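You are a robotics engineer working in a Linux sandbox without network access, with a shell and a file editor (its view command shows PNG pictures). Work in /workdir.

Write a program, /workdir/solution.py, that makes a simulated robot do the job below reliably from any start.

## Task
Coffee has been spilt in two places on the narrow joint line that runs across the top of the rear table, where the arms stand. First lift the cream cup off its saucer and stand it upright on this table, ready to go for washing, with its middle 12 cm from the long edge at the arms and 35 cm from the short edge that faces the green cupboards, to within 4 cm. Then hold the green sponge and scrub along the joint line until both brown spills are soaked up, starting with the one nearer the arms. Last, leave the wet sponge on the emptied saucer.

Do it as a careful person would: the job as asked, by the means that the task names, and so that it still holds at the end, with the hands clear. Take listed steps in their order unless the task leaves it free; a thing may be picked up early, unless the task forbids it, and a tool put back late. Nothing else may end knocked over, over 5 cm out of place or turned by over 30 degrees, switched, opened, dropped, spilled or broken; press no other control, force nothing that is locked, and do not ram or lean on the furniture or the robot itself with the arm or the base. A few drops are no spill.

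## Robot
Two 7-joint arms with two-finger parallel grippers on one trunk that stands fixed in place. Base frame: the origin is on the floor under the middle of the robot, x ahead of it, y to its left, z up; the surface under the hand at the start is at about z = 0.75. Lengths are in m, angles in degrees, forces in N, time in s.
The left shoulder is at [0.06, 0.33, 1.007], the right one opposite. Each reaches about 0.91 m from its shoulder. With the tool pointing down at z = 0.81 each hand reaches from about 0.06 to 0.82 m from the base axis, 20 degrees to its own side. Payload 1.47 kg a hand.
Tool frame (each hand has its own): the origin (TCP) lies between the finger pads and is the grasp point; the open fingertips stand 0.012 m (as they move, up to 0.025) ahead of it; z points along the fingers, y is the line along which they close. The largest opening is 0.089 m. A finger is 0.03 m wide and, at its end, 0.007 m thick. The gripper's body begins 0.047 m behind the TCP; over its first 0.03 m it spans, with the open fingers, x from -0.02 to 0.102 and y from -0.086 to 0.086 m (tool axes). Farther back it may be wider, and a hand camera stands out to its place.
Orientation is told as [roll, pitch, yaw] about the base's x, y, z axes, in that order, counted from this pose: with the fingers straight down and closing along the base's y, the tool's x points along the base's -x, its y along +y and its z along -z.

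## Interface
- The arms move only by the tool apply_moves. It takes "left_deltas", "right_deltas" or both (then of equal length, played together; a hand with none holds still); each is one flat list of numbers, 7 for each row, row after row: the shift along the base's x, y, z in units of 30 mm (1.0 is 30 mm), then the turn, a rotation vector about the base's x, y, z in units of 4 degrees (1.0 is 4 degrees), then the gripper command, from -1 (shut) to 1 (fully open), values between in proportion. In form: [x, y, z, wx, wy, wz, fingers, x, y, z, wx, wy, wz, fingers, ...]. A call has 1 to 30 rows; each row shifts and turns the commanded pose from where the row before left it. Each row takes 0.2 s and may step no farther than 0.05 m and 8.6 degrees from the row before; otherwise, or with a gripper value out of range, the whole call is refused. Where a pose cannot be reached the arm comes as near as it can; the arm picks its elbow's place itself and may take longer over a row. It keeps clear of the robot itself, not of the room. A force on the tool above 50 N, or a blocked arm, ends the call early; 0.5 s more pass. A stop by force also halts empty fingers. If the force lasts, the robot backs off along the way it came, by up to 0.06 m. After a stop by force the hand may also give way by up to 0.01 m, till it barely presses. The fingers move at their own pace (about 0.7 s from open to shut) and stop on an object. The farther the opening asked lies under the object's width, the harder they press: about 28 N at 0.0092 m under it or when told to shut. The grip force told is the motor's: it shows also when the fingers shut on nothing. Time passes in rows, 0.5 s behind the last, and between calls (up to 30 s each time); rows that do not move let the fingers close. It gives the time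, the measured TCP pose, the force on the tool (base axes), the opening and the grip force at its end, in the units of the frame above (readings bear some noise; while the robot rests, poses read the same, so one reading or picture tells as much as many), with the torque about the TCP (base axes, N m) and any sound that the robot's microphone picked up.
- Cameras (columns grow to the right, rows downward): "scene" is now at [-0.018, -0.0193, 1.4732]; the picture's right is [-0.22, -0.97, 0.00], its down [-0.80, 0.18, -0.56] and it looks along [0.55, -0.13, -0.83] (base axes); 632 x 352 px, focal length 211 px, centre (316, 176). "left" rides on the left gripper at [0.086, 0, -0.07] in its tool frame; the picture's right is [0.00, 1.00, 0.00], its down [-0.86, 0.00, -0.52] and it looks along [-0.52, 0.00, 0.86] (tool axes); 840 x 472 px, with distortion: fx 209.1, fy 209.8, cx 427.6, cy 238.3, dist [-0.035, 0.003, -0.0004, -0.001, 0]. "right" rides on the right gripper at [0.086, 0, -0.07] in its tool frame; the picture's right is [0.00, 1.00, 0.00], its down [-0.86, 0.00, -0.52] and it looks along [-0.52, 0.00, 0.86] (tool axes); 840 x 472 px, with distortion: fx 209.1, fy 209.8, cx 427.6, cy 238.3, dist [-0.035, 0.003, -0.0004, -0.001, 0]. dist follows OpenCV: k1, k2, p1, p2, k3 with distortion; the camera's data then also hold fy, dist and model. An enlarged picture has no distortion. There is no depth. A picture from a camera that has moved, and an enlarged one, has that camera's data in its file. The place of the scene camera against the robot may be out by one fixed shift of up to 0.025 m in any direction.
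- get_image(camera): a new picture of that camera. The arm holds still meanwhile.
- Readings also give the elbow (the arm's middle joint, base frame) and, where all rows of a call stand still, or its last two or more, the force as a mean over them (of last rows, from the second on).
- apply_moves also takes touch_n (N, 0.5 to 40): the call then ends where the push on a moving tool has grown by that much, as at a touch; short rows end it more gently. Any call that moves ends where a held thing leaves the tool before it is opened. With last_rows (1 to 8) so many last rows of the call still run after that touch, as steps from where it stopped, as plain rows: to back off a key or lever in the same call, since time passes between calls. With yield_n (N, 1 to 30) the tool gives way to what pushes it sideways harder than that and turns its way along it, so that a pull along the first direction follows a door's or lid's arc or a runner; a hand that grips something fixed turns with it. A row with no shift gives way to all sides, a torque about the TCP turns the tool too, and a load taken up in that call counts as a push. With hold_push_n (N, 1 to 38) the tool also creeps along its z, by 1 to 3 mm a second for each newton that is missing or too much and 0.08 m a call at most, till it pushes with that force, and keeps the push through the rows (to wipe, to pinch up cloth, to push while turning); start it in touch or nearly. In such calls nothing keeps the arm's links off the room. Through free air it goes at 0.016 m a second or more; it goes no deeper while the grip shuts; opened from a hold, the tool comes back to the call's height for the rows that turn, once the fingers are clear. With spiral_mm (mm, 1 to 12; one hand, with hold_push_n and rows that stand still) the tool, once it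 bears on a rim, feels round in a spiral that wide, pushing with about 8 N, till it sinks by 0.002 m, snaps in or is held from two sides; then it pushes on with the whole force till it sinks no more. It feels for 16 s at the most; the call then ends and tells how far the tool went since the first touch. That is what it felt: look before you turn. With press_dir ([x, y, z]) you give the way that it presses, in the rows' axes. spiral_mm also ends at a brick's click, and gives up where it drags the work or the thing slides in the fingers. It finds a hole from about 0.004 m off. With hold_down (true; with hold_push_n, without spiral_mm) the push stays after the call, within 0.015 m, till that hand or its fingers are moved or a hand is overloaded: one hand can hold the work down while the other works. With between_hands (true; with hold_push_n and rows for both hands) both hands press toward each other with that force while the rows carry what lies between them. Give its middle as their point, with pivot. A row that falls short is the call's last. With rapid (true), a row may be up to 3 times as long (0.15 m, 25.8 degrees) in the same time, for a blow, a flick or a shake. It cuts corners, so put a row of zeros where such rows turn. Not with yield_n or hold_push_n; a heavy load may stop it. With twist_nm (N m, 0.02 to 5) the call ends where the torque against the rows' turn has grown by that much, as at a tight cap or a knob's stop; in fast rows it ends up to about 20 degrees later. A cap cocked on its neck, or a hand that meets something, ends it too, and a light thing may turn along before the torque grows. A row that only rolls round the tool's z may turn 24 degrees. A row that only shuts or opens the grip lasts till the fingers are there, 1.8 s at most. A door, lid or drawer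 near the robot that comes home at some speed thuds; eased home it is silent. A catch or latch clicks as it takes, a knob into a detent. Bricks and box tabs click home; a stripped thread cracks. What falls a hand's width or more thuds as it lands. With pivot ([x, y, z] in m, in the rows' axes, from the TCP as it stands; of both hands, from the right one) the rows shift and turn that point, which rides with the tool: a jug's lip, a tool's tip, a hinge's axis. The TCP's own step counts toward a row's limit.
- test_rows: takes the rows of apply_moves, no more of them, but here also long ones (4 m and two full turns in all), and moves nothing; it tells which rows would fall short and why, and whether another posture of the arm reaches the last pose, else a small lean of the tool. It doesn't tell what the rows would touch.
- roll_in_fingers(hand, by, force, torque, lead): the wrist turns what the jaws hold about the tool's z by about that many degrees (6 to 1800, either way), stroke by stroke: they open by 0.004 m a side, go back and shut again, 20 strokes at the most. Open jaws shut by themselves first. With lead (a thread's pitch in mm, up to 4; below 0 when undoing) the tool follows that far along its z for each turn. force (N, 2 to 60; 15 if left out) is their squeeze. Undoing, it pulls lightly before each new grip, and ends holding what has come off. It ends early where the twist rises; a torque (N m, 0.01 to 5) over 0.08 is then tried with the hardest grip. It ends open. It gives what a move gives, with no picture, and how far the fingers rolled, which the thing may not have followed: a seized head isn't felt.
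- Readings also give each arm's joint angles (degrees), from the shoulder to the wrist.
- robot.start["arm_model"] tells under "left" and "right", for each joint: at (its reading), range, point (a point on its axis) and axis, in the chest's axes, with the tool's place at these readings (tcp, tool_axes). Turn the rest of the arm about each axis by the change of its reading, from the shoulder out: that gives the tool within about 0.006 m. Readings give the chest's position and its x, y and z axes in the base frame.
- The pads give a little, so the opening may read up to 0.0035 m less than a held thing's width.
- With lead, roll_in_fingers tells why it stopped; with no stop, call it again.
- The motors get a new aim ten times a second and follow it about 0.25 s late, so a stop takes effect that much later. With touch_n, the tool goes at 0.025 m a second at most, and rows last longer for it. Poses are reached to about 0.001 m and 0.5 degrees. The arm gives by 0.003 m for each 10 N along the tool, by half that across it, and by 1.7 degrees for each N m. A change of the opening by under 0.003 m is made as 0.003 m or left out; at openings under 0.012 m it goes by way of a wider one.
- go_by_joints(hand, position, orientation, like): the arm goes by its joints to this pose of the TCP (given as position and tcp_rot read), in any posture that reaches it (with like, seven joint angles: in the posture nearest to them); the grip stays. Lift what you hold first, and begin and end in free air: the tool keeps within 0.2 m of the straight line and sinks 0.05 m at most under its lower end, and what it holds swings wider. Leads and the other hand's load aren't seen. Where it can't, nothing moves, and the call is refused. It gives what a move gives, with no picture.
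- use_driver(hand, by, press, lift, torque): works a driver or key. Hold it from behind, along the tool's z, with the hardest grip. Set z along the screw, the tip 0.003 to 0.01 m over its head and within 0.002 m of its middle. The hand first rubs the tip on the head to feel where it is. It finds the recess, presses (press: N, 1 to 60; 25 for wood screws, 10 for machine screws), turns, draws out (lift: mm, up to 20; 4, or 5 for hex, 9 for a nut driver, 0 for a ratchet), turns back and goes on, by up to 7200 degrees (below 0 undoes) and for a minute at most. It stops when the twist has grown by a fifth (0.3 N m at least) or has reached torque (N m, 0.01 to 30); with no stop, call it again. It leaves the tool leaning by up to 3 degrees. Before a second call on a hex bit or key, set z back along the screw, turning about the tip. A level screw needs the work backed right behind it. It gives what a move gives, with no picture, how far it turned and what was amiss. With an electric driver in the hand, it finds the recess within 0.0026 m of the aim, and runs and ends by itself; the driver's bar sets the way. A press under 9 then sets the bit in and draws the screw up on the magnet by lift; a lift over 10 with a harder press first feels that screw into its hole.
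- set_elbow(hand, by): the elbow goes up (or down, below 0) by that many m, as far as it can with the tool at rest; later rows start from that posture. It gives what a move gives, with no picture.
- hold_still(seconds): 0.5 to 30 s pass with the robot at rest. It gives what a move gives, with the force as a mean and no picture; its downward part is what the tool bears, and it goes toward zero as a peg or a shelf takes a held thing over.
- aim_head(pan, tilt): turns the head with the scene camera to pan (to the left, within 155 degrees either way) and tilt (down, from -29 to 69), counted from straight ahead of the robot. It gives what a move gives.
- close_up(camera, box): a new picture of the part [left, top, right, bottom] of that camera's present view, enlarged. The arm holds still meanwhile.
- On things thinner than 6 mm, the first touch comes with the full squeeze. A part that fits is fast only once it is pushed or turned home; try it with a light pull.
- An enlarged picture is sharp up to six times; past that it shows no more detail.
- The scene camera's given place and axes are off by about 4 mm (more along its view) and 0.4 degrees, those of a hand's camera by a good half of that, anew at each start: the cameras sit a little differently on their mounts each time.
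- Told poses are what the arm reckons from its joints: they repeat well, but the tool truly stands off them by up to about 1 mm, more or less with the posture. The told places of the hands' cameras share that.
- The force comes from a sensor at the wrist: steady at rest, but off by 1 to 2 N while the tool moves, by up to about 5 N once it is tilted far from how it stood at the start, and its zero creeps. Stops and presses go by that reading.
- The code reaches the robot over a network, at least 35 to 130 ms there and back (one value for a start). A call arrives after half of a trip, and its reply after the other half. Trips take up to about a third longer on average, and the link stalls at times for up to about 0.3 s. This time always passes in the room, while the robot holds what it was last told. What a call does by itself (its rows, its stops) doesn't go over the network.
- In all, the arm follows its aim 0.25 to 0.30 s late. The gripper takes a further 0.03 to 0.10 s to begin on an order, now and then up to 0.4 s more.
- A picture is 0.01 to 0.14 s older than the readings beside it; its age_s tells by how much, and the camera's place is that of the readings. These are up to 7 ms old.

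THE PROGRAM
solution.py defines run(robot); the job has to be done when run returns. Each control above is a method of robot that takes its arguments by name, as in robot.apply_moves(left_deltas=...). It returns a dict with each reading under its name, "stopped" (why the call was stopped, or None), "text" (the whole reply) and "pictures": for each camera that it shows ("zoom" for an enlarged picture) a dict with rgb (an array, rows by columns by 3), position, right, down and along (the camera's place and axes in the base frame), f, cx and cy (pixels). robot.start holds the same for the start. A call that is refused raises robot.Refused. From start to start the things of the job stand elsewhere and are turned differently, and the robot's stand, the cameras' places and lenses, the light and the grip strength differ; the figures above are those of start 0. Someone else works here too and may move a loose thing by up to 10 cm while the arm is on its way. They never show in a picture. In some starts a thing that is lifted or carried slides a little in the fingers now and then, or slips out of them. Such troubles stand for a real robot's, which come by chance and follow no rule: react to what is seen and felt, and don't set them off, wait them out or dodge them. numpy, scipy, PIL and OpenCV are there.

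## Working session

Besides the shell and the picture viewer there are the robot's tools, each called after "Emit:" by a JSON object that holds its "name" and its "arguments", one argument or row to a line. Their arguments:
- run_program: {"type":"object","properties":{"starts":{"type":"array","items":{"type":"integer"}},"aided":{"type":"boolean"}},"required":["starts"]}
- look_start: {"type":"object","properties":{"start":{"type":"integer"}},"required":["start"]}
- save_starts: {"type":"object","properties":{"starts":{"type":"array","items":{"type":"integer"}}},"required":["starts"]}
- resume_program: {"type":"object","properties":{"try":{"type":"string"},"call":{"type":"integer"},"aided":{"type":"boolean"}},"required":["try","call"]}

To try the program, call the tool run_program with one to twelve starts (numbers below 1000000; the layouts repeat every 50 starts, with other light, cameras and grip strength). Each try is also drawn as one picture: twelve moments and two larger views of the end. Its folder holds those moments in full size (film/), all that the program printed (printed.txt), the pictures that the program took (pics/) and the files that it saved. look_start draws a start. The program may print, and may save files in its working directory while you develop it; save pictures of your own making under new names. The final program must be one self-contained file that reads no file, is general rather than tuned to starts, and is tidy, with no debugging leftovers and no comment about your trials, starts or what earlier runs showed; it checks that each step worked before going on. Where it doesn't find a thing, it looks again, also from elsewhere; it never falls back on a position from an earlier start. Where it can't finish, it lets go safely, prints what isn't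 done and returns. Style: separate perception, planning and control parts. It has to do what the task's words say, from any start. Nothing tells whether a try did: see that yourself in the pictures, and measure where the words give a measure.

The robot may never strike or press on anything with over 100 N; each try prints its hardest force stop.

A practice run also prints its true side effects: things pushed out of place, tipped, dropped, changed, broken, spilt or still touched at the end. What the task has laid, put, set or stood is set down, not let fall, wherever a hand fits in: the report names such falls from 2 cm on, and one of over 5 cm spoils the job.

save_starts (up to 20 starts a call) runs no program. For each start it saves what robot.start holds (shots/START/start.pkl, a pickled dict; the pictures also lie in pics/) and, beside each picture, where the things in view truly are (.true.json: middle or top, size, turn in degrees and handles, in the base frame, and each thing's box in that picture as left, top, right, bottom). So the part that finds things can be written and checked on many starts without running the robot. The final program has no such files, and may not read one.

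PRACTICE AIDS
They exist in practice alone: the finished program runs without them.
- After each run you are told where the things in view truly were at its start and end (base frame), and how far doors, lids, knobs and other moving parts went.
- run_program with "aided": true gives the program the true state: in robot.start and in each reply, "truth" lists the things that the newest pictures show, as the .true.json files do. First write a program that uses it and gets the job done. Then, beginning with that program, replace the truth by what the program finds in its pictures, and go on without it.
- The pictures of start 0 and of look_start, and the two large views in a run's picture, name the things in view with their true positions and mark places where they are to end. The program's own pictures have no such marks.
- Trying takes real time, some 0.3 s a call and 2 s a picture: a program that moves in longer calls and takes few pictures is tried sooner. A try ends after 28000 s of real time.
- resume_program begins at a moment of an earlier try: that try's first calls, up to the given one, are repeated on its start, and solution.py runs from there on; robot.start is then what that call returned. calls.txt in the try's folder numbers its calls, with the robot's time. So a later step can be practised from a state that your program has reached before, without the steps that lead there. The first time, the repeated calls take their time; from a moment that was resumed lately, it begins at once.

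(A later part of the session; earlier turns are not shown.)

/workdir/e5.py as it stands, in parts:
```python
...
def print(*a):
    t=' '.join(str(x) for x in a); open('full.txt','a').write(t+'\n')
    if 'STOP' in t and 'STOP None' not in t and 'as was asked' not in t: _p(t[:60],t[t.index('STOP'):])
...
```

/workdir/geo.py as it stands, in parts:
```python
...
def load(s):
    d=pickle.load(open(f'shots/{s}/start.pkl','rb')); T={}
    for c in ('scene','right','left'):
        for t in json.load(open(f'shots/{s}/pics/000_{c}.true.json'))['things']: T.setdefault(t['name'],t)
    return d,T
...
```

```bash
cd /workdir && grep -v LOOK runs/018_start2/full.txt | head -110 | sed -E 's/ F \[[^]]*\]//; s/ STOP.*/ STOP/' | cut -c1-230
```

```text
t=3.1 left survey/park/move/play [0.3941, 0.2974, 1.0488] [-0.2, 8.0, 93.9] w 0.0888 0.1 J [17.5, -30.0, -13.6, 131.3, 1.1, 76.6, -80.7] E [-0.0339, 0.3729, 1.2861] 
t=5.9 left survey/park/move/play [0.3588, 0.4193, 1.0795] [-0.1, 15.1, -179.9] w 0.0888 0.1 J [-12.1, -45.4, -5.4, 140.1, 0.2, 70.7, -16.3] E [-0.109, 0.299, 1.2499] 
t=8.9 right survey/search/look_from/move/play [0.3796, -0.2083, 1.048] [-0.2, 14.7, -94.1] w 0.0888 0.0 J [60.9, -41.2, -36.7, 134.2, -11.5, 72.6, -53.4] E [0.0089, -0.486, 1.2549] 
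t=11.8 right survey/search/look_from/move/play [0.3183, -0.2102, 1.0984] [0.0, 28.4, 179.5] w 0.0888 0.1 J [25.5, -60.1, 7.0, 148.3, -8.7, 67.2, 32.4] E [-0.1492, -0.4219, 1.198] 
t=12.9 right survey/search/look_from/move/play [0.3204, -0.2101, 1.1003] [-0.3, 27.8, -179.9] w 0.0888 0.0 J [25.7, -59.4, 6.3, 147.6, -8.5, 67.4, 31.5] E [-0.146, -0.423, 1.201] 
t=15.2 right survey/park/move/play [0.3595, -0.421, 1.0801] [0.2, 15.0, -179.9] w 0.0888 0.1 J [19.1, -51.3, -25.0, 138.8, -20.2, 74.8, 3.0] E [-0.1211, -0.416, 1.2269] 
t=17.1 left survey/search/look_from/move/play [0.3196, 0.2101, 1.099] [0.0, 27.9, 180.0] w 0.0888 0.1 J [-2.3, -65.8, 21.4, 147.5, 15.0, 68.8, 9.6] E [-0.1861, 0.3011, 1.1719] 
t=19.3 left survey/park/move/play [0.3599, 0.4206, 1.08] [0.1, 15.0, -179.7] w 0.0888 0.1 J [-11.5, -45.1, -6.0, 139.7, 0.0, 70.8, -16.1] E [-0.1082, 0.3011, 1.251] 
t=21.3 right move_cup/search/look_from/move/play [0.3203, -0.2091, 1.0995] [0.2, 27.8, -179.6] w 0.0888 0.1 J [25.5, -59.2, 6.7, 147.5, -8.5, 67.4, 31.5] E [-0.1461, -0.4209, 1.2022] 
t=24.3 right move_cup/take_cup/move/play [0.4721, -0.0422, 0.8747] [0.0, 29.9, -145.1] w 0.0888 0.1 J [35.4, 2.2, -0.5, 145.2, -0.3, 2.6, 0.3] E [0.112, -0.2929, 1.298] 
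t=27.7 right move_cup/take_cup/move/play [0.5066, -0.0257, 0.8608] [-0.2, 0.2, 127.8] w 0.0888 0.0 J [43.6, 20.3, -10.1, 109.3, 4.2, 50.6, 83.7] E [0.1749, -0.2329, 1.2641] 
t=28.8 right move_cup/take_cup/move/play [0.5073, -0.0202, 0.8368] [0.0, 0.0, 128.0] w 0.0888 0.2 J [43.3, 23.2, -9.5, 109.3, 5.1, 48.0, 83.3] E [0.184, -0.2241, 1.256] 
t=31.2 right move_cup/take_cup/feel_to/play [0.5075, -0.0216, 0.7954] [0.0, -0.1, 128.0] w 0.0888 0.0 J [42.7, 27.3, -8.8, 110.7, 6.1, 42.4, 82.4] E [0.1979, -0.2128, 1.2428] 
t=32.6 right move_cup/take_cup/grip/set_opening/play [0.5075, -0.0215, 0.7957] [0.0, -0.1, 128.0] w 0.0819 24.3 J [42.8, 27.3, -8.8, 110.7, 6.1, 42.4, 82.5] E [0.198, -0.2128, 1.244] 
t=33.7 right stand_cup_aside/move_cup/move/play [0.507, -0.0209, 0.8264] [0.0, -0.1, 128.0] w 0.0819 25.5 J [43.1, 24.1, -9.2, 109.8, 5.3, 46.5, 83.1] E [0.1877, -0.222, 1.253] 
t=35.5 right stand_cup_aside/move_cup/move/play [0.4443, -0.0477, 0.827] [0.1, 0.1, 128.0] w 0.0888 0.2 J [45.5, 13.2, -9.3, 125.8, 3.0, 41.3, 86.2] E [0.148, -0.2522, 1.2799] 
t=36.7 right park/withdraw/rise_to/move/play [0.4446, -0.0475, 0.8806] [-0.1, 0.1, 128.0] w 0.0888 0.0 J [45.5, 7.5, -9.4, 123.1, 1.5, 49.4, 87.3] E [0.129, -0.2719, 1.291] 
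t=40.3 right start_afresh/park/move/play [0.3597, -0.4201, 1.0798] [-0.1, 14.9, -179.9] w 0.0888 0.0 J [33.4, -57.4, -32.0, 137.8, -29.7, 80.1, 12.6] E [-0.1111, -0.4761, 1.2021] 
t=42.6 left start_afresh/park/move/play [0.36, 0.4203, 1.0803] [0.2, 15.0, -179.8] w 0.0888 0.1 J [-11.5, -45.0, -6.1, 139.6, 0.0, 70.8, -16.1] E [-0.1076, 0.302, 1.251] 
t=45.3 right see_to_fallen_cup/look_from/move/play [0.3205, -0.2095, 1.0999] [0.6, 28.0, -179.6] w 0.0888 0.1 J [5.0, -63.2, 18.1, 147.5, 8.4, 67.4, 15.7] E [-0.1801, -0.335, 1.1841] 
t=47.9 right see_to_fallen_cup/look_from/move/play [0.4589, -0.1014, 1.0792] [-0.3, 29.9, 179.7] w 0.0888 0.2 J [-7.7, -29.0, 37.3, 130.7, 3.9, 46.5, 28.3] E [-0.0401, -0.2839, 1.2829] 
t=50.9 right see_to_fallen_cup/look_from/move/play [0.3005, -0.3193, 1.1007] [-0.2, 16.2, 179.9] w 0.0888 0.0 J [-1.7, -61.0, 2.4, 143.5, 2.4, 81.3, -0.2] E [-0.1709, -0.3209, 1.195] 
t=60.3 right see_to_fallen_cup/look_from/move/play [0.396, -0.0953, 0.9293] [0.4, 29.9, -144.8] w 0.0888 0.0 J [21.8, -25.3, 16.3, 159.7, 18.6, 15.5, -13.3] E [-0.0201, -0.3461, 1.293] 
t=62.2 right see_to_fallen_cup/look_from/move/play [0.5197, -0.1131, 0.9314] [-0.2, 30.1, -154.7] w 0.0888 0.0 J [8.2, -5.0, 17.5, 141.5, 5.6, 13.2, -4.4] E [0.082, -0.311, 1.3028] 
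t=63.9 right see_to_fallen_cup/look_from/move/play [0.5444, 0.0079, 0.9296] [-0.2, 29.8, -145.4] w 0.0888 0.1 J [14.0, 10.4, 20.7, 123.9, -10.1, 16.8, 7.6] E [0.154, -0.2871, 1.2859] 
t=65.5 right see_to_fallen_cup/look_from/move/play [0.4231, 0.0244, 0.9303] [0.3, 30.3, -135.8] w 0.0888 0.0 J [17.2, -5.5, 27.8, 141.9, 7.0, 12.7, -4.9] E [0.07, -0.301, 1.3029] 
t=78.0 right see_to_fallen_cup/start_afresh/park/move/play [0.3597, -0.42, 1.0804] [-0.5, 14.9, -179.8] w 0.0888 0.2 J [-9.5, -45.0, -7.6, 139.4, -0.9, 71.2, -15.6] E [-0.109, -0.3089, 1.2509] 
t=82.3 left see_to_fallen_cup/stand_cup_up/move/play [0.5361, 0.0341, 0.9204] [-0.2, -25.0, -156.4] w 0.0888 0.0 J [7.2, 35.8, 24.1, 78.3, 5.8, 84.2, 51.3] E [0.2658, 0.282, 1.2171] 
t=84.0 left see_to_fallen_cup/stand_cup_up/set_opening/play [0.5353, 0.0347, 0.9204] [-0.1, -25.0, -156.4] w 0.0336 0.1 J [7.1, 35.6, 24.1, 78.6, 5.8, 84.0, 51.2] E [0.2651, 0.2832, 1.217] 
t=85.2 left see_to_fallen_cup/stand_cup_up/move/play [0.5361, 0.0341, 0.8423] [-0.2, -25.1, -156.4] w 0.0336 0.0 J [7.9, 40.3, 22.7, 83.9, 4.9, 74.4, 49.2] E [0.2819, 0.2789, 1.199] 
t=87.6 left see_to_fallen_cup/stand_cup_up/feel_to/play [0.519, 0.0267, 0.8021] [0.3, -24.8, -156.1] w 0.0336 0.0 J [7.1, 41.1, 24.4, 90.6, 4.0, 66.5, 49.9] E [0.2841, 0.2801, 1.1959] 
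t=89.0 left see_to_fallen_cup/stand_cup_up/grip/set_opening/play [0.5195, 0.0269, 0.8027] [0.4, -24.8, -156.1] w 0.0077 25.3 J [6.9, 41.1, 24.4, 90.6, 4.2, 66.4, 49.8] E [0.2839, 0.281, 1.1969] 
t=90.1 left see_to_fallen_cup/stand_cup_up/move/play [0.518, 0.0262, 0.8371] [-0.1, -24.8, -156.5] w 0.008 5.8 J [7.0, 38.3, 24.8, 89.0, 4.6, 71.1, 50.5] E [0.2751, 0.2809, 1.2081] 
t=92.9 left see_to_fallen_cup/stand_cup_up/move/play [0.5197, 0.0266, 0.8586] [0.3, 54.8, -155.9] w 0.0067 24.9 J [46.8, 20.7, 2.5, 120.9, -78.4, 53.7, 132.4] E [0.1629, 0.2171, 1.263] 
t=97.1 left see_to_fallen_cup/stand_cup_up/move/play [0.5332, 0.0093, 0.8588] [-0.3, 55.6, 141.4] w 0.0067 24.6 J [83.8, 50.9, -66.8, 135.7, -36.7, -57.7, 58.4] E [0.1338, 0.0959, 1.1759] 
t=99.3 left see_to_fallen_cup/stand_cup_up/lower_to_rest/feel_to/play [0.5332, 0.0097, 0.8284] [0.3, 55.4, 142.5] w 0.0064 25.1 J [81.1, 54.9, -62.1, 134.9, -31.6, -59.7, 56.8] E [0.145, 0.087, 1.1561] STOP
t=100.4 left see_to_fallen_cup/stand_cup_up/lower_to_rest/feel_to/play [0.5336, 0.0102, 0.8274] [0.4, 55.4, 142.5] w 0.0067 25.1 J [80.7, 54.7, -61.7, 134.9, -31.4, -59.7, 56.5] E [0.1459, 0.0869, 1.156] STOP
t=101.5 left start_afresh/park/withdraw/feel_to/play [0.5339, 0.0102, 0.8266] [0.4, 55.4, 142.5] w 0.0067 25.2 J [80.5, 54.7, -61.4, 134.9, -31.3, -59.7, 56.3] E [0.1469, 0.087, 1.156] STOP
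t=103.3 left park/withdraw/release/set_opening/play [0.5332, 0.0094, 0.8271] [-0.4, 55.4, 141.9] w 0.0888 0.0 J [81.0, 54.6, -61.6, 135.1, -31.0, -59.3, 55.9] E [0.1449, 0.0869, 1.1558] 
t=104.4 left park/withdraw/rise_to/move/play [0.5329, 0.0099, 0.8795] [-0.4, 55.3, 141.9] w 0.0888 0.0 J [85.2, 45.1, -68.5, 136.5, -40.0, -53.4, 57.5] E [0.1269, 0.114, 1.1999] 
t=107.6 left stand_cup_up/start_afresh/park/move/play [0.3605, 0.4197, 1.08] [0.6, 15.3, -179.8] w 0.0888 0.1 J [84.8, 29.1, -132.9, 115.0, -146.2, -77.5, 124.9] E [0.1079, 0.223, 1.2801] 
t=110.7 right see_to_fallen_cup/look_from/move/play [0.32, -0.2098, 1.0999] [0.0, 28.0, 179.6] w 0.0888 0.0 J [-0.6, -65.2, 20.7, 147.5, 13.4, 68.4, 11.6] E [-0.1849, -0.3089, 1.1749] 
t=112.6 right see_to_fallen_cup/look_from/move/play [0.4604, -0.0998, 1.0793] [-0.2, 29.8, -179.8] w 0.0888 0.1 J [-16.0, -32.0, 43.7, 130.0, 11.0, 47.2, 22.5] E [-0.0482, -0.2611, 1.276] 
t=114.8 right see_to_fallen_cup/look_from/move/play [0.2997, -0.3203, 1.1011] [0.0, 16.4, -179.9] w 0.0888 0.0 J [-8.1, -61.8, 5.3, 143.5, 6.1, 81.8, -4.9] E [-0.17, -0.2921, 1.192] 
t=122.5 right see_to_fallen_cup/look_from/move/play [0.416, -0.1072, 0.9301] [0.1, 29.7, -148.3] w 0.0888 0.1 J [12.8, -23.6, 22.9, 157.2, 24.2, 16.2, -17.0] E [-0.016, -0.3261, 1.2951] 
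t=124.3 right see_to_fallen_cup/look_from/move/play [0.5386, -0.1313, 0.9293] [0.3, 30.0, -156.9] w 0.0888 0.1 J [-3.2, -3.0, 26.2, 139.6, 4.2, 13.2, -3.6] E [0.0931, -0.3089, 1.302] 
t=126.1 right see_to_fallen_cup/look_from/move/play [0.5688, -0.0117, 0.9309] [-0.2, 29.8, -148.2] w 0.0888 0.0 J [5.1, 12.6, 26.8, 121.5, -15.0, 17.8, 11.1] E [0.167, -0.2969, 1.283] 
t=127.7 right see_to_fallen_cup/look_from/move/play [0.4502, 0.0101, 0.9297] [0.2, 30.5, -139.0] w 0.0888 0.1 J [6.0, -3.6, 35.7, 140.1, 6.0, 12.4, -4.3] E [0.0811, -0.2968, 1.3021] 
t=139.2 right see_to_fallen_cup/start_afresh/park/move/play [0.3596, -0.4187, 1.0797] [-0.5, 14.9, -179.8] w 0.0888 0.1 J [-16.8, -44.7, -2.5, 139.6, 3.7, 71.1, -19.8] E [-0.1021, -0.2829, 1.252] 
t=143.6 right see_to_fallen_cup/stand_cup_up/move/play [0.4811, 0.0018, 0.9204] [0.0, 25.0, 176.9] w 0.0888 0.0 J [-67.2, -16.5, 107.9, 125.7, -4.4, 31.6, 50.3] E [0.068, -0.22, 1.2831] 
t=145.2 right see_to_fallen_cup/stand_cup_up/set_opening/play [0.4817, 0.0012, 0.92] [-0.1, 25.0, 176.7] w 0.0336 0.0 J [-67.4, -16.6, 107.9, 125.8, -4.2, 31.5, 50.2] E [0.068, -0.219, 1.2831] 
t=146.3 right see_to_fallen_cup/stand_cup_up/move/play [0.4811, 0.0013, 0.8552] [0.1, 25.0, 176.8] w 0.0336 0.1 J [-78.5, -24.4, 120.3, 128.7, 5.0, 21.9, 46.1] E [0.0759, -0.179, 1.2631] 
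t=148.7 right see_to_fallen_cup/stand_cup_up/feel_to/play [0.5012, -0.0005, 0.8171] [0.0, 25.1, 176.8] w 0.0336 0.1 J [-89.5, -30.2, 130.4, 126.5, 11.0, 16.7, 41.5] E [0.0982, -0.1529, 1.2432] 
t=150.4 right see_to_fallen_cup/stand_cup_up/grip/set_opening/play [0.5017, -0.0008, 0.8185] [0.3, 25.1, 176.7] w 0.0083 25.0 J [-89.1, -30.2, 129.9, 126.3, 10.7, 17.3, 41.7] E [0.0982, -0.1529, 1.2432] 
t=151.4 right see_to_fallen_cup/stand_cup_up/move/play [0.4995, -0.0005, 0.848] [-0.6, 24.7, 176.4] w 0.008 24.9 J [-85.9, -25.7, 125.9, 126.5, 6.7, 20.7, 43.6] E [0.0911, -0.1729, 1.2582] 
t=153.5 right see_to_fallen_cup/stand_cup_up/move/play [0.5015, 0.0015, 0.8594] [0.1, -27.5, 177.0] w 0.008 24.7 J [-129.4, -45.6, 148.9, 73.7, 33.1, 92.9, 19.2] E [0.234, -0.1609, 1.1798] 
t=157.2 right see_to_fallen_cup/stand_cup_up/move/play [0.2887, -0.1353, 0.8596] [-0.1, -28.2, -147.3] w 0.008 24.9 J [-105.7, 0.1, 144.0, 135.1, 2.9, 73.1, 4.2] E [0.1009, -0.2979, 1.3001] 
t=159.8 right see_to_fallen_cup/stand_cup_up/lower_to_rest/feel_to/play [0.2887, -0.1351, 0.8202] [0.3, -28.0, -147.0] w 0.008 24.9 J [-104.0, -5.8, 142.5, 137.1, 6.0, 66.4, 1.0] E [0.108, -0.269, 1.2939] STOP
t=160.9 right see_to_fallen_cup/stand_cup_up/lower_to_rest/feel_to/play [0.2888, -0.1349, 0.8202] [0.3, -28.0, -147.1] w 0.008 24.9 J [-103.6, -5.9, 142.2, 137.0, 6.1, 66.5, 1.0] E [0.108, -0.268, 1.2939] STOP
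t=161.9 right start_afresh/park/withdraw/feel_to/play [0.2887, -0.1348, 0.8204] [0.0, -28.0, -147.0] w 0.008 25.3 J [-103.3, -5.8, 141.8, 137.1, 6.3, 66.4, 0.7] E [0.1079, -0.269, 1.2938] STOP
t=163.7 right park/withdraw/release/set_opening/play [0.2885, -0.1352, 0.8201] [-0.5, -27.8, -146.7] w 0.0883 0.1 J [-103.2, -5.5, 141.5, 137.4, 6.5, 66.1, 0.3] E [0.108, -0.2701, 1.295] 
t=164.8 right park/withdraw/rise_to/move/play [0.288, -0.1354, 0.8799] [0.0, -27.6, -146.9] w 0.0883 0.0 J [-100.3, 3.8, 139.3, 134.3, 0.6, 76.0, 6.2] E [0.0969, -0.3159, 1.3022] 
t=167.2 right stand_cup_up/start_afresh/park/move/play [0.3606, -0.4194, 1.0799] [-0.2, 14.8, 180.0] w 0.0883 0.0 J [-138.7, 61.3, 145.1, 136.9, -34.9, 84.0, 18.0] E [-0.098, -0.5091, 1.1849] 
t=171.2 right see_to_fallen_cup/look_from/move/play [0.3195, -0.2104, 1.0998] [0.0, 27.7, 179.8] w 0.0883 0.0 J [-134.1, 58.8, 175.3, 146.5, -23.7, 72.4, 46.3] E [-0.0918, -0.494, 1.2028] 
t=173.2 right see_to_fallen_cup/look_from/move/play [0.4605, -0.1, 1.08] [-0.3, 30.2, -179.7] w 0.0883 0.0 J [-110.3, 24.9, 152.4, 128.3, -38.0, 55.6, 58.6] E [0.055, -0.415, 1.2921] 
t=176.2 right see_to_fallen_cup/look_from/move/play [0.3, -0.3191, 1.1006] [0.1, 16.1, 180.0] w 0.0883 0.0 J [-123.1, 70.2, 158.9, 140.8, -31.8, 95.2, 41.0] E [-0.0661, -0.5571, 1.1521] 
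t=183.9 right see_to_fallen_cup/look_from/move/play [0.1924, -0.2398, 0.9305] [0.3, 12.0, -146.0] w 0.0883 0.0 J [-115.1, 98.9, 160.5, 175.7, -26.0, 92.6, 28.7] E [-0.0501, -0.6069, 1.0109] 
t=185.5 right see_to_fallen_cup/look_from/move/play [0.3126, -0.2547, 0.9298] [-0.1, 23.7, -163.1] w 0.0883 0.0 J [-125.4, 82.0, 141.5, 173.6, -51.9, 67.5, 36.8] E [-0.0779, -0.5812, 1.089] 
t=186.9 right see_to_fallen_cup/look_from/move/play [0.3414, -0.1393, 0.9297] [-0.1, 29.9, -146.2] w 0.0883 0.1 J [-105.4, 58.0, 133.9, 166.8, -62.9, 43.3, 43.2] E [0.036, -0.5609, 1.1929] 
t=188.4 right see_to_fallen_cup/look_from/move/play [0.2254, -0.1242, 0.9305] [0.0, 24.5, -128.5] w 0.0883 0.1 J [-98.6, 77.9, 146.9, 175.1, -45.2, 60.5, 31.3] E [0.047, -0.608, 1.1121] 
t=199.8 right see_to_fallen_cup/start_afresh/park/move/play [0.3602, -0.4203, 1.0801] [0.0, 15.0, -180.0] w 0.0883 0.0 J [-121.5, 72.9, 142.2, 135.1, -46.0, 96.0, 29.6] E [-0.0519, -0.5749, 1.133] 
t=204.1 right move_cup/search/look_from/move/play [0.3195, -0.2111, 1.0991] [0.2, 28.0, -179.8] w 0.0883 0.0 J [-133.4, 59.2, 175.0, 146.8, -24.4, 72.4, 46.4] E [-0.0909, -0.4969, 1.2019] 
t=206.9 right stand_cup_aside/park/move/play [0.3599, -0.4186, 1.0801] [-0.1, 15.1, 179.9] w 0.0883 0.1 J [-134.5, 64.2, 144.2, 136.8, -37.7, 86.5, 21.2] E [-0.0901, -0.526, 1.173] 
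t=208.8 left take_sponge/search/look_from/move/play [0.3197, 0.2097, 1.099] [0.0, 27.9, -179.7] w 0.0888 0.1 J [122.4, 56.8, -144.7, 125.8, -137.0, -78.9, 151.8] E [-0.0328, 0.126, 1.2029] 
t=212.9 left scrub_once/take_sponge/move/play [0.3172, -0.0271, 0.8725] [0.3, 0.2, 56.6] w 0.0888 0.1 J [93.4, 42.4, -61.3, 97.1, -139.5, -66.0, 77.2] E [0.0929, 0.112, 1.207] 
t=214.2 left scrub_once/take_sponge/move/play [0.3146, -0.0288, 0.8266] [-0.3, -0.3, 57.2] w 0.0888 0.1 J [92.8, 45.1, -58.4, 100.4, -136.3, -60.1, 75.8] E [0.0941, 0.1009, 1.194] 
t=216.6 left scrub_once/take_sponge/feel_to/play [0.3159, -0.0295, 0.7818] [0.2, 0.2, 56.8] w 0.0888 0.0 J [89.5, 48.6, -54.1, 101.4, -132.5, -56.0, 72.4] E [0.1051, 0.0902, 1.1771] 
t=218.2 left scrub_once/take_sponge/grip/set_opening/play [0.3158, -0.0307, 0.7845] [0.1, 0.3, 56.8] w 0.0435 9.5 J [89.6, 48.5, -54.3, 101.2, -132.6, -56.3, 72.7] E [0.104, 0.0909, 1.178] 
t=219.6 left scrub_once/carry_sponge/rise_to/move/play [0.3158, -0.0306, 0.8262] [0.1, 0.3, 56.8] w 0.0429 7.2 J [91.8, 45.4, -57.8, 99.7, -135.9, -60.7, 75.1] E [0.0969, 0.1, 1.193] 
t=223.4 left scrub_once/carry_sponge/move/play [0.3269, 0.2055, 0.8272] [-0.3, -0.1, 180.0] w 0.0429 7.0 J [95.0, 47.1, -92.4, 139.3, -122.8, -60.2, 143.7] E [0.0941, 0.1128, 1.2081] 
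t=226.0 left scrub_once/lower_to_rest/feel_to/play [0.326, 0.2041, 0.7885] [0.0, -0.1, 179.9] w 0.0432 7.6 J [90.4, 47.1, -84.7, 141.4, -117.0, -55.1, 139.7] E [0.1108, 0.112, 1.203] STOP
t=229.7 left scrub_once/wipe/play [0.2901, 0.2066, 0.7837] [0.2, 0.4, 180.0] w 0.0435 7.6 J [98.6, 44.5, -89.3, 149.6, -116.2, -51.6, 138.4] E [0.0809, 0.1189, 1.2161] 
t=233.3 left scrub_once/wipe/play [0.3363, 0.2064, 0.7826] [0.2, -0.2, 179.9] w 0.0435 9.2 J [86.9, 47.5, -82.2, 139.7, -116.3, -54.9, 138.6] E [0.124, 0.1122, 1.2] 
t=237.7 left scrub/scrub_once/wipe/play [0.324, 0.2259, 0.7804] [0.3, -0.1, 180.0] w 0.0888 0.0 J [86.8, 45.2, -84.1, 144.1, -116.5, -52.4, 134.4] E [0.1239, 0.121, 1.2102] 
t=238.9 left park/withdraw/rise_to/move/play [0.3241, 0.2258, 0.8809] [0.2, 0.1, -179.9] w 0.0888 0.1 J [98.5, 45.9, -103.6, 137.9, -130.0, -66.3, 143.8] E [0.0811, 0.123, 1.2199] 
t=241.3 left start_afresh/park/move/play [0.3597, 0.4203, 1.0797] [-0.4, 14.8, 179.7] w 0.0888 0.0 J [87.3, 28.1, -133.5, 114.6, -148.3, -76.5, 126.6] E [0.1031, 0.2259, 1.282] 
t=243.4 right start_afresh/park/move/play [0.3601, -0.4203, 1.0801] [-0.2, 15.1, 179.9] w 0.0883 0.0 J [-134.5, 64.3, 144.0, 136.7, -37.9, 86.5, 21.0] E [-0.09, -0.527, 1.1719] 
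t=246.7 left take_sponge/search/look_from/move/play [0.3197, 0.21, 1.0994] [0.1, 28.0, 180.0] w 0.0888 0.1 J [124.6, 55.5, -144.9, 125.6, -138.3, -77.6, 153.1] E [-0.0381, 0.134, 1.2091] 
t=248.8 left scrub_once/take_sponge/move/play [0.2969, 0.2278, 0.8729] [0.0, -0.1, -179.8] w 0.0888 0.0 J [106.9, 40.5, -107.0, 142.7, -134.7, -60.8, 148.9] E [0.0559, 0.1449, 1.24] 
t=250.1 left scrub_once/take_sponge/move/play [0.2956, 0.2262, 0.8276] [-0.1, 0.0, -179.7] w 0.0888 0.0 J [101.9, 38.0, -97.9, 146.0, -130.0, -52.7, 146.3] E [0.075, 0.148, 1.242] 
t=252.7 left scrub_once/take_sponge/feel_to/play [0.2957, 0.226, 0.7805] [0.2, 0.3, 179.8] w 0.0888 0.0 J [93.0, 36.0, -86.2, 149.0, -122.7, -44.3, 139.6] E [0.1028, 0.153, 1.2418] 
t=254.3 left scrub_once/take_sponge/grip/set_opening/play [0.2959, 0.226, 0.7822] [0.3, 0.4, 179.8] w 0.044 9.4 J [93.3, 35.9, -86.7, 148.9, -123.0, -44.6, 139.8] E [0.1021, 0.153, 1.2421] 
t=255.7 left scrub_once/carry_sponge/rise_to/move/play [0.2955, 0.226, 0.8272] [0.1, 0.2, 179.8] w 0.0432 7.8 J [102.3, 37.3, -98.2, 146.2, -130.4, -52.1, 146.1] E [0.0739, 0.1511, 1.2449] 
t=256.9 left scrub_once/carry_sponge/move/play [0.3266, 0.2046, 0.8272] [0.0, 0.0, 179.7] w 0.0432 7.7 J [95.0, 40.1, -90.0, 138.5, -128.1, -55.0, 148.7] E [0.096, 0.1371, 1.2311] 
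t=259.7 left scrub_once/lower_to_rest/feel_to/play [0.327, 0.2049, 0.7862] [0.0, 0.0, -179.9] w 0.0435 7.7 J [88.4, 40.9, -81.2, 140.5, -122.0, -49.7, 144.2] E [0.117, 0.1339, 1.223] STOP
t=263.3 left scrub_once/wipe/play [0.2891, 0.2058, 0.7819] [0.1, 0.2, -179.8] w 0.0435 9.0 J [97.7, 38.3, -86.7, 148.6, -121.2, -46.4, 143.5] E [0.0871, 0.1411, 1.2351] 
t=266.9 left scrub_once/wipe/play [0.3357, 0.2058, 0.7808] [0.1, -0.4, -179.9] w 0.044 9.2 J [85.4, 43.1, -79.3, 138.9, -120.0, -51.1, 142.2] E [0.128, 0.1268, 1.214] 
t=270.6 left scrub_once/wipe/play [0.2921, 0.2257, 0.7816] [0.1, 0.3, -179.8] w 0.0435 8.8 J [94.7, 38.3, -88.0, 149.9, -120.8, -46.2, 138.4] E [0.097, 0.1438, 1.2359] 
t=274.2 left scrub_once/wipe/play [0.3385, 0.2261, 0.7811] [0.1, -0.4, -179.8] w 0.0435 8.4 J [82.6, 43.0, -80.4, 140.2, -119.8, -50.9, 137.7] E [0.138, 0.1321, 1.2149] 
t=278.0 left scrub_once/wipe/play [0.2926, 0.1862, 0.7814] [0.1, 0.3, -179.8] w 0.0435 8.2 J [99.1, 42.1, -85.4, 146.3, -118.4, -49.4, 145.6] E [0.0801, 0.1249, 1.2221] 
t=281.7 left scrub_once/wipe/play [0.338, 0.1863, 0.7808] [0.1, -0.3, -179.9] w 0.0435 8.7 J [87.6, 46.0, -79.2, 136.9, -118.2, -53.5, 144.8] E [0.121, 0.1151, 1.2031] 
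t=282.9 left scrub_once/carry_sponge/rise_to/move/play [0.3408, 0.1861, 0.8259] [0.0, -0.1, -179.9] w 0.0432 7.0 J [92.9, 45.2, -87.6, 134.5, -124.3, -59.0, 149.3] E [0.1019, 0.1181, 1.212] 
t=284.9 left scrub_once/carry_sponge/move/play [0.296, 0.0847, 0.8279] [0.0, -0.1, -179.9] w 0.0432 7.3 J [108.1, 51.3, -86.5, 129.2, -120.3, -64.4, 167.3] E [0.038, 0.094, 1.1878] 
t=287.1 left scrub_once/carry_sponge/move/play [0.3261, 0.2047, 0.8284] [-0.2, 0.2, -179.9] w 0.0432 7.1 J [95.7, 42.8, -91.5, 139.0, -126.2, -56.9, 147.2] E [0.0929, 0.128, 1.2231] 
t=289.8 left scrub_once/lower_to_rest/feel_to/play [0.3263, 0.2046, 0.7856] [-0.2, 0.2, -179.9] w 0.0435 7.9 J [89.6, 43.2, -82.6, 141.0, -119.9, -51.3, 142.5] E [0.1131, 0.1248, 1.216] STOP
t=293.5 left scrub_once/wipe/play [0.5785, 0.2063, 0.7807] [-0.1, -0.3, -180.0] w 0.044 9.1 J [41.0, 72.6, -66.9, 68.0, -115.7, -76.7, 159.7] E [0.307, 0.179, 1.0749] 
t=294.8 left scrub_once/wipe/play [0.6182, 0.2062, 0.7809] [-0.1, -0.2, 180.0] w 0.044 8.8 J [25.0, 82.1, -67.9, 33.1, -113.0, -85.1, 174.4] E [0.346, 0.2501, 1.028] 
t=295.6 left scrub_once/wipe/play [0.6193, 0.2058, 0.7809] [-0.1, -0.2, 180.0] w 0.044 9.0 J [23.7, 82.8, -68.2, 30.2, -112.6, -85.7, 175.7] E [0.3481, 0.2571, 1.024] 
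t=297.3 left scrub_once/wipe/play [0.6259, 0.2351, 0.7807] [-0.1, -0.1, 180.0] w 0.044 9.7 J [19.7, 83.3, -68.4, 28.0, -112.3, -86.1, 173.8] E [0.352, 0.277, 1.022] 
t=298.1 left scrub_once/wipe/play [0.6259, 0.2352, 0.781] [0.1, -0.2, 179.9] w 0.0435 9.2 J [19.5, 83.3, -68.3, 27.8, -112.2, -86.2, 173.7] E [0.3529, 0.278, 1.0221] 
```

```bash
cd /workdir && for d in runs/018_start*; do echo $d; grep "park/move" $d/full.txt | sed -E 's/ F \[[^]]*\]//' | awk '{print}' | sed -E 's/^(t=[0-9.]+) (left|right) .* J (\[[^]]*\]) E (\[[^]]*\]).*/\1 \2 \3 \4/' | head -12; done | head -120; python3 -c "
import pickle
s=pickle.load(open('shots/0/start.pkl','rb'))
for side in ('left','right'):
    m=s['arm_model'][side]
    print(side, m.keys() if isinstance(m,dict) else type(m))
    for j in m['joints'] if 'joints' in m else m: print(j)
"
```

```text
runs/018_start0
t=3.0 left [30.5, -38.9, -20.8, 129.4, -5.3, 85.2, -71.9] [-0.056, 0.4201, 1.2659]
t=5.9 left [-1.1, -46.4, -13.1, 139.7, -6.7, 70.9, -9.9] [-0.1171, 0.3381, 1.2461]
t=16.1 right [-6.3, -45.4, -9.3, 139.5, -3.3, 71.0, -13.0] [-0.1119, -0.3198, 1.2501]
t=20.5 left [-0.9, -46.2, -13.3, 139.4, -6.5, 71.2, -10.3] [-0.116, 0.3389, 1.2468]
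t=44.0 right [1.4, -47.0, -14.5, 139.8, -8.3, 71.1, -8.1] [-0.1191, -0.3481, 1.244]
t=45.9 left [-0.9, -46.0, -13.0, 139.4, -6.6, 71.5, -10.1] [-0.116, 0.339, 1.247]
t=79.0 right [-16.9, -44.9, -2.6, 139.8, 3.5, 70.9, -19.7] [-0.103, -0.2831, 1.252]
t=111.0 right [-2.2, -46.1, -11.7, 139.7, -6.1, 71.2, -10.2] [-0.116, -0.334, 1.2468]
t=128.4 left [-21.8, -44.4, 0.8, 139.2, 6.2, 71.5, -22.4] [-0.0951, 0.2669, 1.253]
t=130.2 right [-2.2, -46.0, -11.9, 139.4, -6.1, 71.3, -10.3] [-0.1153, -0.334, 1.2481]
t=219.8 left [-25.0, -44.7, 3.0, 139.6, 8.4, 71.3, -24.3] [-0.0919, 0.256, 1.2519]
t=225.6 right [-2.1, -46.4, -12.1, 139.9, -6.0, 70.8, -10.3] [-0.1172, -0.334, 1.246]
runs/018_start11
t=3.1 left [46.2, -43.0, -40.9, 124.6, -19.1, 88.3, -72.4] [-0.033, 0.477, 1.248]
t=6.0 left [13.4, -49.2, -21.8, 138.9, -16.2, 73.3, -0.7] [-0.1199, 0.3929, 1.2349]
t=15.3 right [9.5, -48.5, -19.5, 139.3, -13.6, 72.5, -3.2] [-0.121, -0.3782, 1.2381]
t=19.5 left [13.2, -49.7, -21.8, 139.3, -16.1, 73.2, -1.1] [-0.1221, 0.393, 1.234]
t=41.2 right [17.2, -50.6, -24.0, 138.8, -18.9, 74.3, 1.5] [-0.121, -0.4081, 1.2299]
t=43.2 left [13.1, -49.4, -21.7, 139.1, -15.9, 73.4, -0.9] [-0.1211, 0.392, 1.235]
t=79.6 right [-3.9, -45.9, -11.2, 139.9, -4.8, 70.9, -11.6] [-0.1148, -0.328, 1.2478]
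t=137.6 right [28.9, -55.5, -29.7, 138.3, -26.8, 78.1, 10.1] [-0.116, -0.4571, 1.2112]
t=227.0 left [-11.0, -45.0, -6.1, 139.5, -0.4, 71.1, -15.5] [-0.108, 0.3032, 1.2511]
t=231.8 right [28.6, -55.5, -30.1, 138.3, -26.6, 77.9, 9.3] [-0.117, -0.457, 1.2098]
runs/018_start15
t=3.1 left [38.2, -32.8, -31.0, 124.5, -8.9, 82.3, -73.9] [-0.018, 0.4259, 1.2781]
t=5.9 left [4.9, -47.5, -16.5, 139.6, -10.4, 71.7, -6.1] [-0.1199, 0.36, 1.242]
t=15.1 right [14.4, -50.0, -22.7, 139.1, -16.9, 73.5, -0.4] [-0.122, -0.3981, 1.232]
t=19.6 left [5.0, -47.3, -16.9, 139.3, -10.5, 71.9, -6.3] [-0.119, 0.3611, 1.2429]
t=41.2 right [29.5, -55.6, -30.2, 138.3, -27.0, 78.2, 10.0] [-0.115, -0.459, 1.2098]
t=43.4 left [4.9, -47.5, -16.6, 139.5, -10.5, 71.9, -6.1] [-0.1202, 0.3609, 1.242]
t=78.0 right [-8.0, -45.1, -8.4, 139.4, -2.2, 71.2, -14.2] [-0.1099, -0.314, 1.2509]
t=109.0 right [-5.8, -45.6, -9.4, 139.8, -3.6, 70.6, -12.7] [-0.113, -0.321, 1.249]
t=202.1 left [-4.6, -45.5, -10.6, 139.3, -4.4, 71.4, -12.1] [-0.113, 0.3257, 1.2487]
t=207.8 right [-5.3, -46.0, -9.7, 139.9, -4.2, 70.8, -12.1] [-0.1148, -0.323, 1.2478]
runs/018_start2
t=3.1 left [17.5, -30.0, -13.6, 131.3, 1.1, 76.6, -80.7] [-0.0339, 0.3729, 1.2861]
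t=5.9 left [-12.1, -45.4, -5.4, 140.1, 0.2, 70.7, -16.3] [-0.109, 0.299, 1.2499]
t=15.2 right [19.1, -51.3, -25.0, 138.8, -20.2, 74.8, 3.0] [-0.1211, -0.416, 1.2269]
t=19.3 left [-11.5, -45.1, -6.0, 139.7, 0.0, 70.8, -16.1] [-0.1082, 0.3011, 1.251]
t=40.3 right [33.4, -57.4, -32.0, 137.8, -29.7, 80.1, 12.6] [-0.1111, -0.4761, 1.2021]
t=42.6 left [-11.5, -45.0, -6.1, 139.6, 0.0, 70.8, -16.1] [-0.1076, 0.302, 1.251]
t=78.0 right [-9.5, -45.0, -7.6, 139.4, -0.9, 71.2, -15.6] [-0.109, -0.3089, 1.2509]
t=107.6 left [84.8, 29.1, -132.9, 115.0, -146.2, -77.5, 124.9] [0.1079, 0.223, 1.2801]
t=139.2 right [-16.8, -44.7, -2.5, 139.6, 3.7, 71.1, -19.8] [-0.1021, -0.2829, 1.252]
t=167.2 right [-138.7, 61.3, 145.1, 136.9, -34.9, 84.0, 18.0] [-0.098, -0.5091, 1.1849]
t=199.8 right [-121.5, 72.9, 142.2, 135.1, -46.0, 96.0, 29.6] [-0.0519, -0.5749, 1.133]
t=206.9 right [-134.5, 64.2, 144.2, 136.8, -37.7, 86.5, 21.2] [-0.0901, -0.526, 1.173]
runs/018_start3
t=3.1 left [16.6, -30.4, -13.5, 127.2, 1.0, 81.2, -81.3] [-0.0361, 0.3708, 1.2859]
t=5.9 left [-12.5, -45.4, -5.3, 139.9, 0.8, 70.9, -16.8] [-0.109, 0.2972, 1.2499]
t=15.2 right [11.7, -49.2, -20.9, 139.4, -15.2, 72.9, -1.8] [-0.1218, -0.3871, 1.236]
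t=19.3 left [-11.8, -44.5, -6.1, 139.2, 0.3, 71.2, -16.7] [-0.1061, 0.301, 1.253]
t=40.9 right [18.4, -50.3, -24.5, 138.3, -19.3, 74.7, 2.5] [-0.1181, -0.412, 1.2309]
t=43.0 left [-11.8, -44.8, -5.6, 139.5, 0.2, 71.0, -16.4] [-0.1068, 0.3001, 1.2521]
t=76.5 right [-4.5, -45.9, -10.6, 139.5, -4.0, 71.1, -12.6] [-0.1149, -0.3258, 1.248]
t=103.7 right [24.6, -53.1, -28.0, 138.4, -23.7, 76.7, 6.5] [-0.118, -0.4381, 1.2201]
t=136.2 right [0.0, -46.2, -13.8, 139.3, -7.3, 71.6, -9.2] [-0.1161, -0.343, 1.2469]
t=141.3 right [-13.3, -44.9, -5.0, 139.7, 1.1, 70.8, -17.5] [-0.106, -0.2949, 1.2508]
t=233.7 left [-33.4, -45.5, 8.8, 139.4, 13.4, 72.4, -29.2] [-0.08, 0.2279, 1.2491]
t=238.4 right [-12.8, -44.9, -5.0, 139.5, 0.7, 71.0, -16.6] [-0.1061, -0.2971, 1.252]
runs/018_start4
t=3.0 left [15.0, -30.8, -13.4, 126.9, 0.9, 82.3, -82.7] [-0.0401, 0.369, 1.285]
t=5.9 left [-13.4, -45.0, -4.8, 139.7, 1.3, 70.8, -17.7] [-0.1068, 0.2949, 1.2508]
t=15.3 right [12.1, -48.9, -21.0, 139.0, -15.5, 73.3, -1.1] [-0.1202, -0.3881, 1.236]
t=19.4 left [-12.4, -44.6, -5.7, 139.3, 0.9, 71.0, -17.4] [-0.1061, 0.2991, 1.2519]
t=39.6 right [17.1, -50.8, -24.1, 139.0, -18.7, 74.3, 1.1] [-0.1221, -0.408, 1.2289]
t=41.5 left [-12.7, -45.0, -5.1, 139.7, 0.6, 70.7, -16.7] [-0.1071, 0.2971, 1.2511]
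t=74.2 right [-5.7, -45.4, -10.0, 139.5, -3.4, 71.0, -12.9] [-0.112, -0.3221, 1.2499]
t=102.6 right [38.5, -60.2, -34.0, 137.5, -33.3, 82.4, 16.5] [-0.104, -0.4979, 1.1909]
t=137.0 right [-7.4, -45.6, -8.9, 139.7, -2.6, 71.0, -14.0] [-0.1131, -0.3161, 1.2489]
t=169.9 right [-0.6, -46.6, -13.1, 139.8, -7.1, 71.0, -9.6] [-0.1179, -0.34, 1.2461]
t=261.7 left [-137.6, 62.4, 144.9, 137.1, -35.8, 84.4, 18.5] [-0.0969, 0.514, 1.181]
t=267.1 right [-0.8, -46.8, -13.0, 140.1, -6.9, 70.7, -9.7] [-0.119, -0.3391, 1.2451]
runs/018_start8
t=3.1 left [40.8, -33.9, -40.8, 124.9, -13.7, 81.0, -79.1] [-0.0161, 0.4411, 1.272]
t=6.2 left [6.6, -48.3, -17.6, 139.8, -12.0, 72.0, -4.9] [-0.122, 0.3669, 1.239]
t=15.9 right [-0.2, -46.2, -13.5, 139.5, -7.5, 71.3, -9.1] [-0.116, -0.3421, 1.2471]
t=20.2 left [7.8, -48.4, -18.7, 139.6, -12.3, 72.1, -4.9] [-0.1221, 0.3721, 1.2389]
t=41.5 right [11.2, -48.8, -20.9, 139.0, -14.5, 73.2, -2.6] [-0.121, -0.3851, 1.2369]
t=43.6 left [7.6, -47.8, -18.3, 139.3, -12.4, 72.3, -4.3] [-0.12, 0.3711, 1.241]
t=79.7 right [-21.1, -44.7, 0.4, 139.6, 6.3, 71.1, -22.3] [-0.0982, -0.2691, 1.252]
t=108.2 right [-33.6, -45.6, 8.9, 139.5, 13.6, 72.3, -29.4] [-0.0789, -0.227, 1.249]
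t=143.6 right [-133.3, 65.2, 143.9, 136.6, -38.8, 87.4, 22.2] [-0.0879, -0.5321, 1.1678]
t=175.3 right [-117.4, 75.7, 142.1, 134.6, -48.4, 99.4, 32.3] [-0.0369, -0.5878, 1.119]
t=193.5 left [-2.6, -45.6, -11.8, 139.2, -5.7, 71.4, -10.5] [-0.114, 0.333, 1.249]
t=195.3 right [-117.4, 75.6, 142.3, 134.7, -48.3, 99.5, 32.5] [-0.037, -0.5881, 1.12]
runs/018_start9
t=3.1 left [23.5, -38.3, -16.9, 129.5, -2.5, 85.8, -76.0] [-0.0639, 0.4012, 1.268]
t=5.9 left [-7.7, -45.8, -8.4, 140.0, -2.6, 70.8, -13.5] [-0.1131, 0.3141, 1.248]
t=15.5 right [15.9, -50.3, -23.3, 138.9, -17.6, 73.9, 1.2] [-0.1212, -0.4029, 1.231]
t=19.8 left [-6.7, -45.1, -9.1, 139.3, -3.2, 71.2, -13.3] [-0.1109, 0.3181, 1.25]
t=42.7 right [33.6, -57.9, -32.0, 138.1, -30.1, 79.8, 12.7] [-0.112, -0.477, 1.2011]
t=45.0 left [-6.6, -45.7, -9.2, 139.8, -3.1, 70.8, -13.7] [-0.1131, 0.318, 1.2491]
t=78.8 right [-9.6, -45.0, -7.4, 139.5, -1.0, 71.1, -15.3] [-0.1089, -0.3079, 1.2511]
t=108.3 right [-9.1, -45.1, -7.7, 139.6, -1.6, 70.8, -14.4] [-0.11, -0.31, 1.2511]
t=123.1 left [-12.0, -44.8, -5.6, 139.3, 0.3, 71.2, -16.8] [-0.107, 0.3, 1.2519]
t=124.9 right [-8.9, -45.2, -7.7, 139.7, -1.6, 70.7, -14.9] [-0.1099, -0.3099, 1.25]
t=219.5 left [-4.5, -45.7, -10.6, 139.5, -4.6, 71.3, -12.2] [-0.1139, 0.3259, 1.2489]
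t=223.6 right [-7.5, -45.3, -9.1, 139.6, -2.0, 70.9, -14.7] [-0.1108, -0.316, 1.2499]
left dict_keys(['at', 'range', 'point', 'axis', 'slides', 'tcp', 'tool_axes'])
at
range
point
axis
slides
tcp
tool_axes
right dict_keys(['at', 'range', 'point', 'axis', 'slides', 'tcp', 'tool_axes'])
at
range
point
axis
slides
tcp
tool_axes
```

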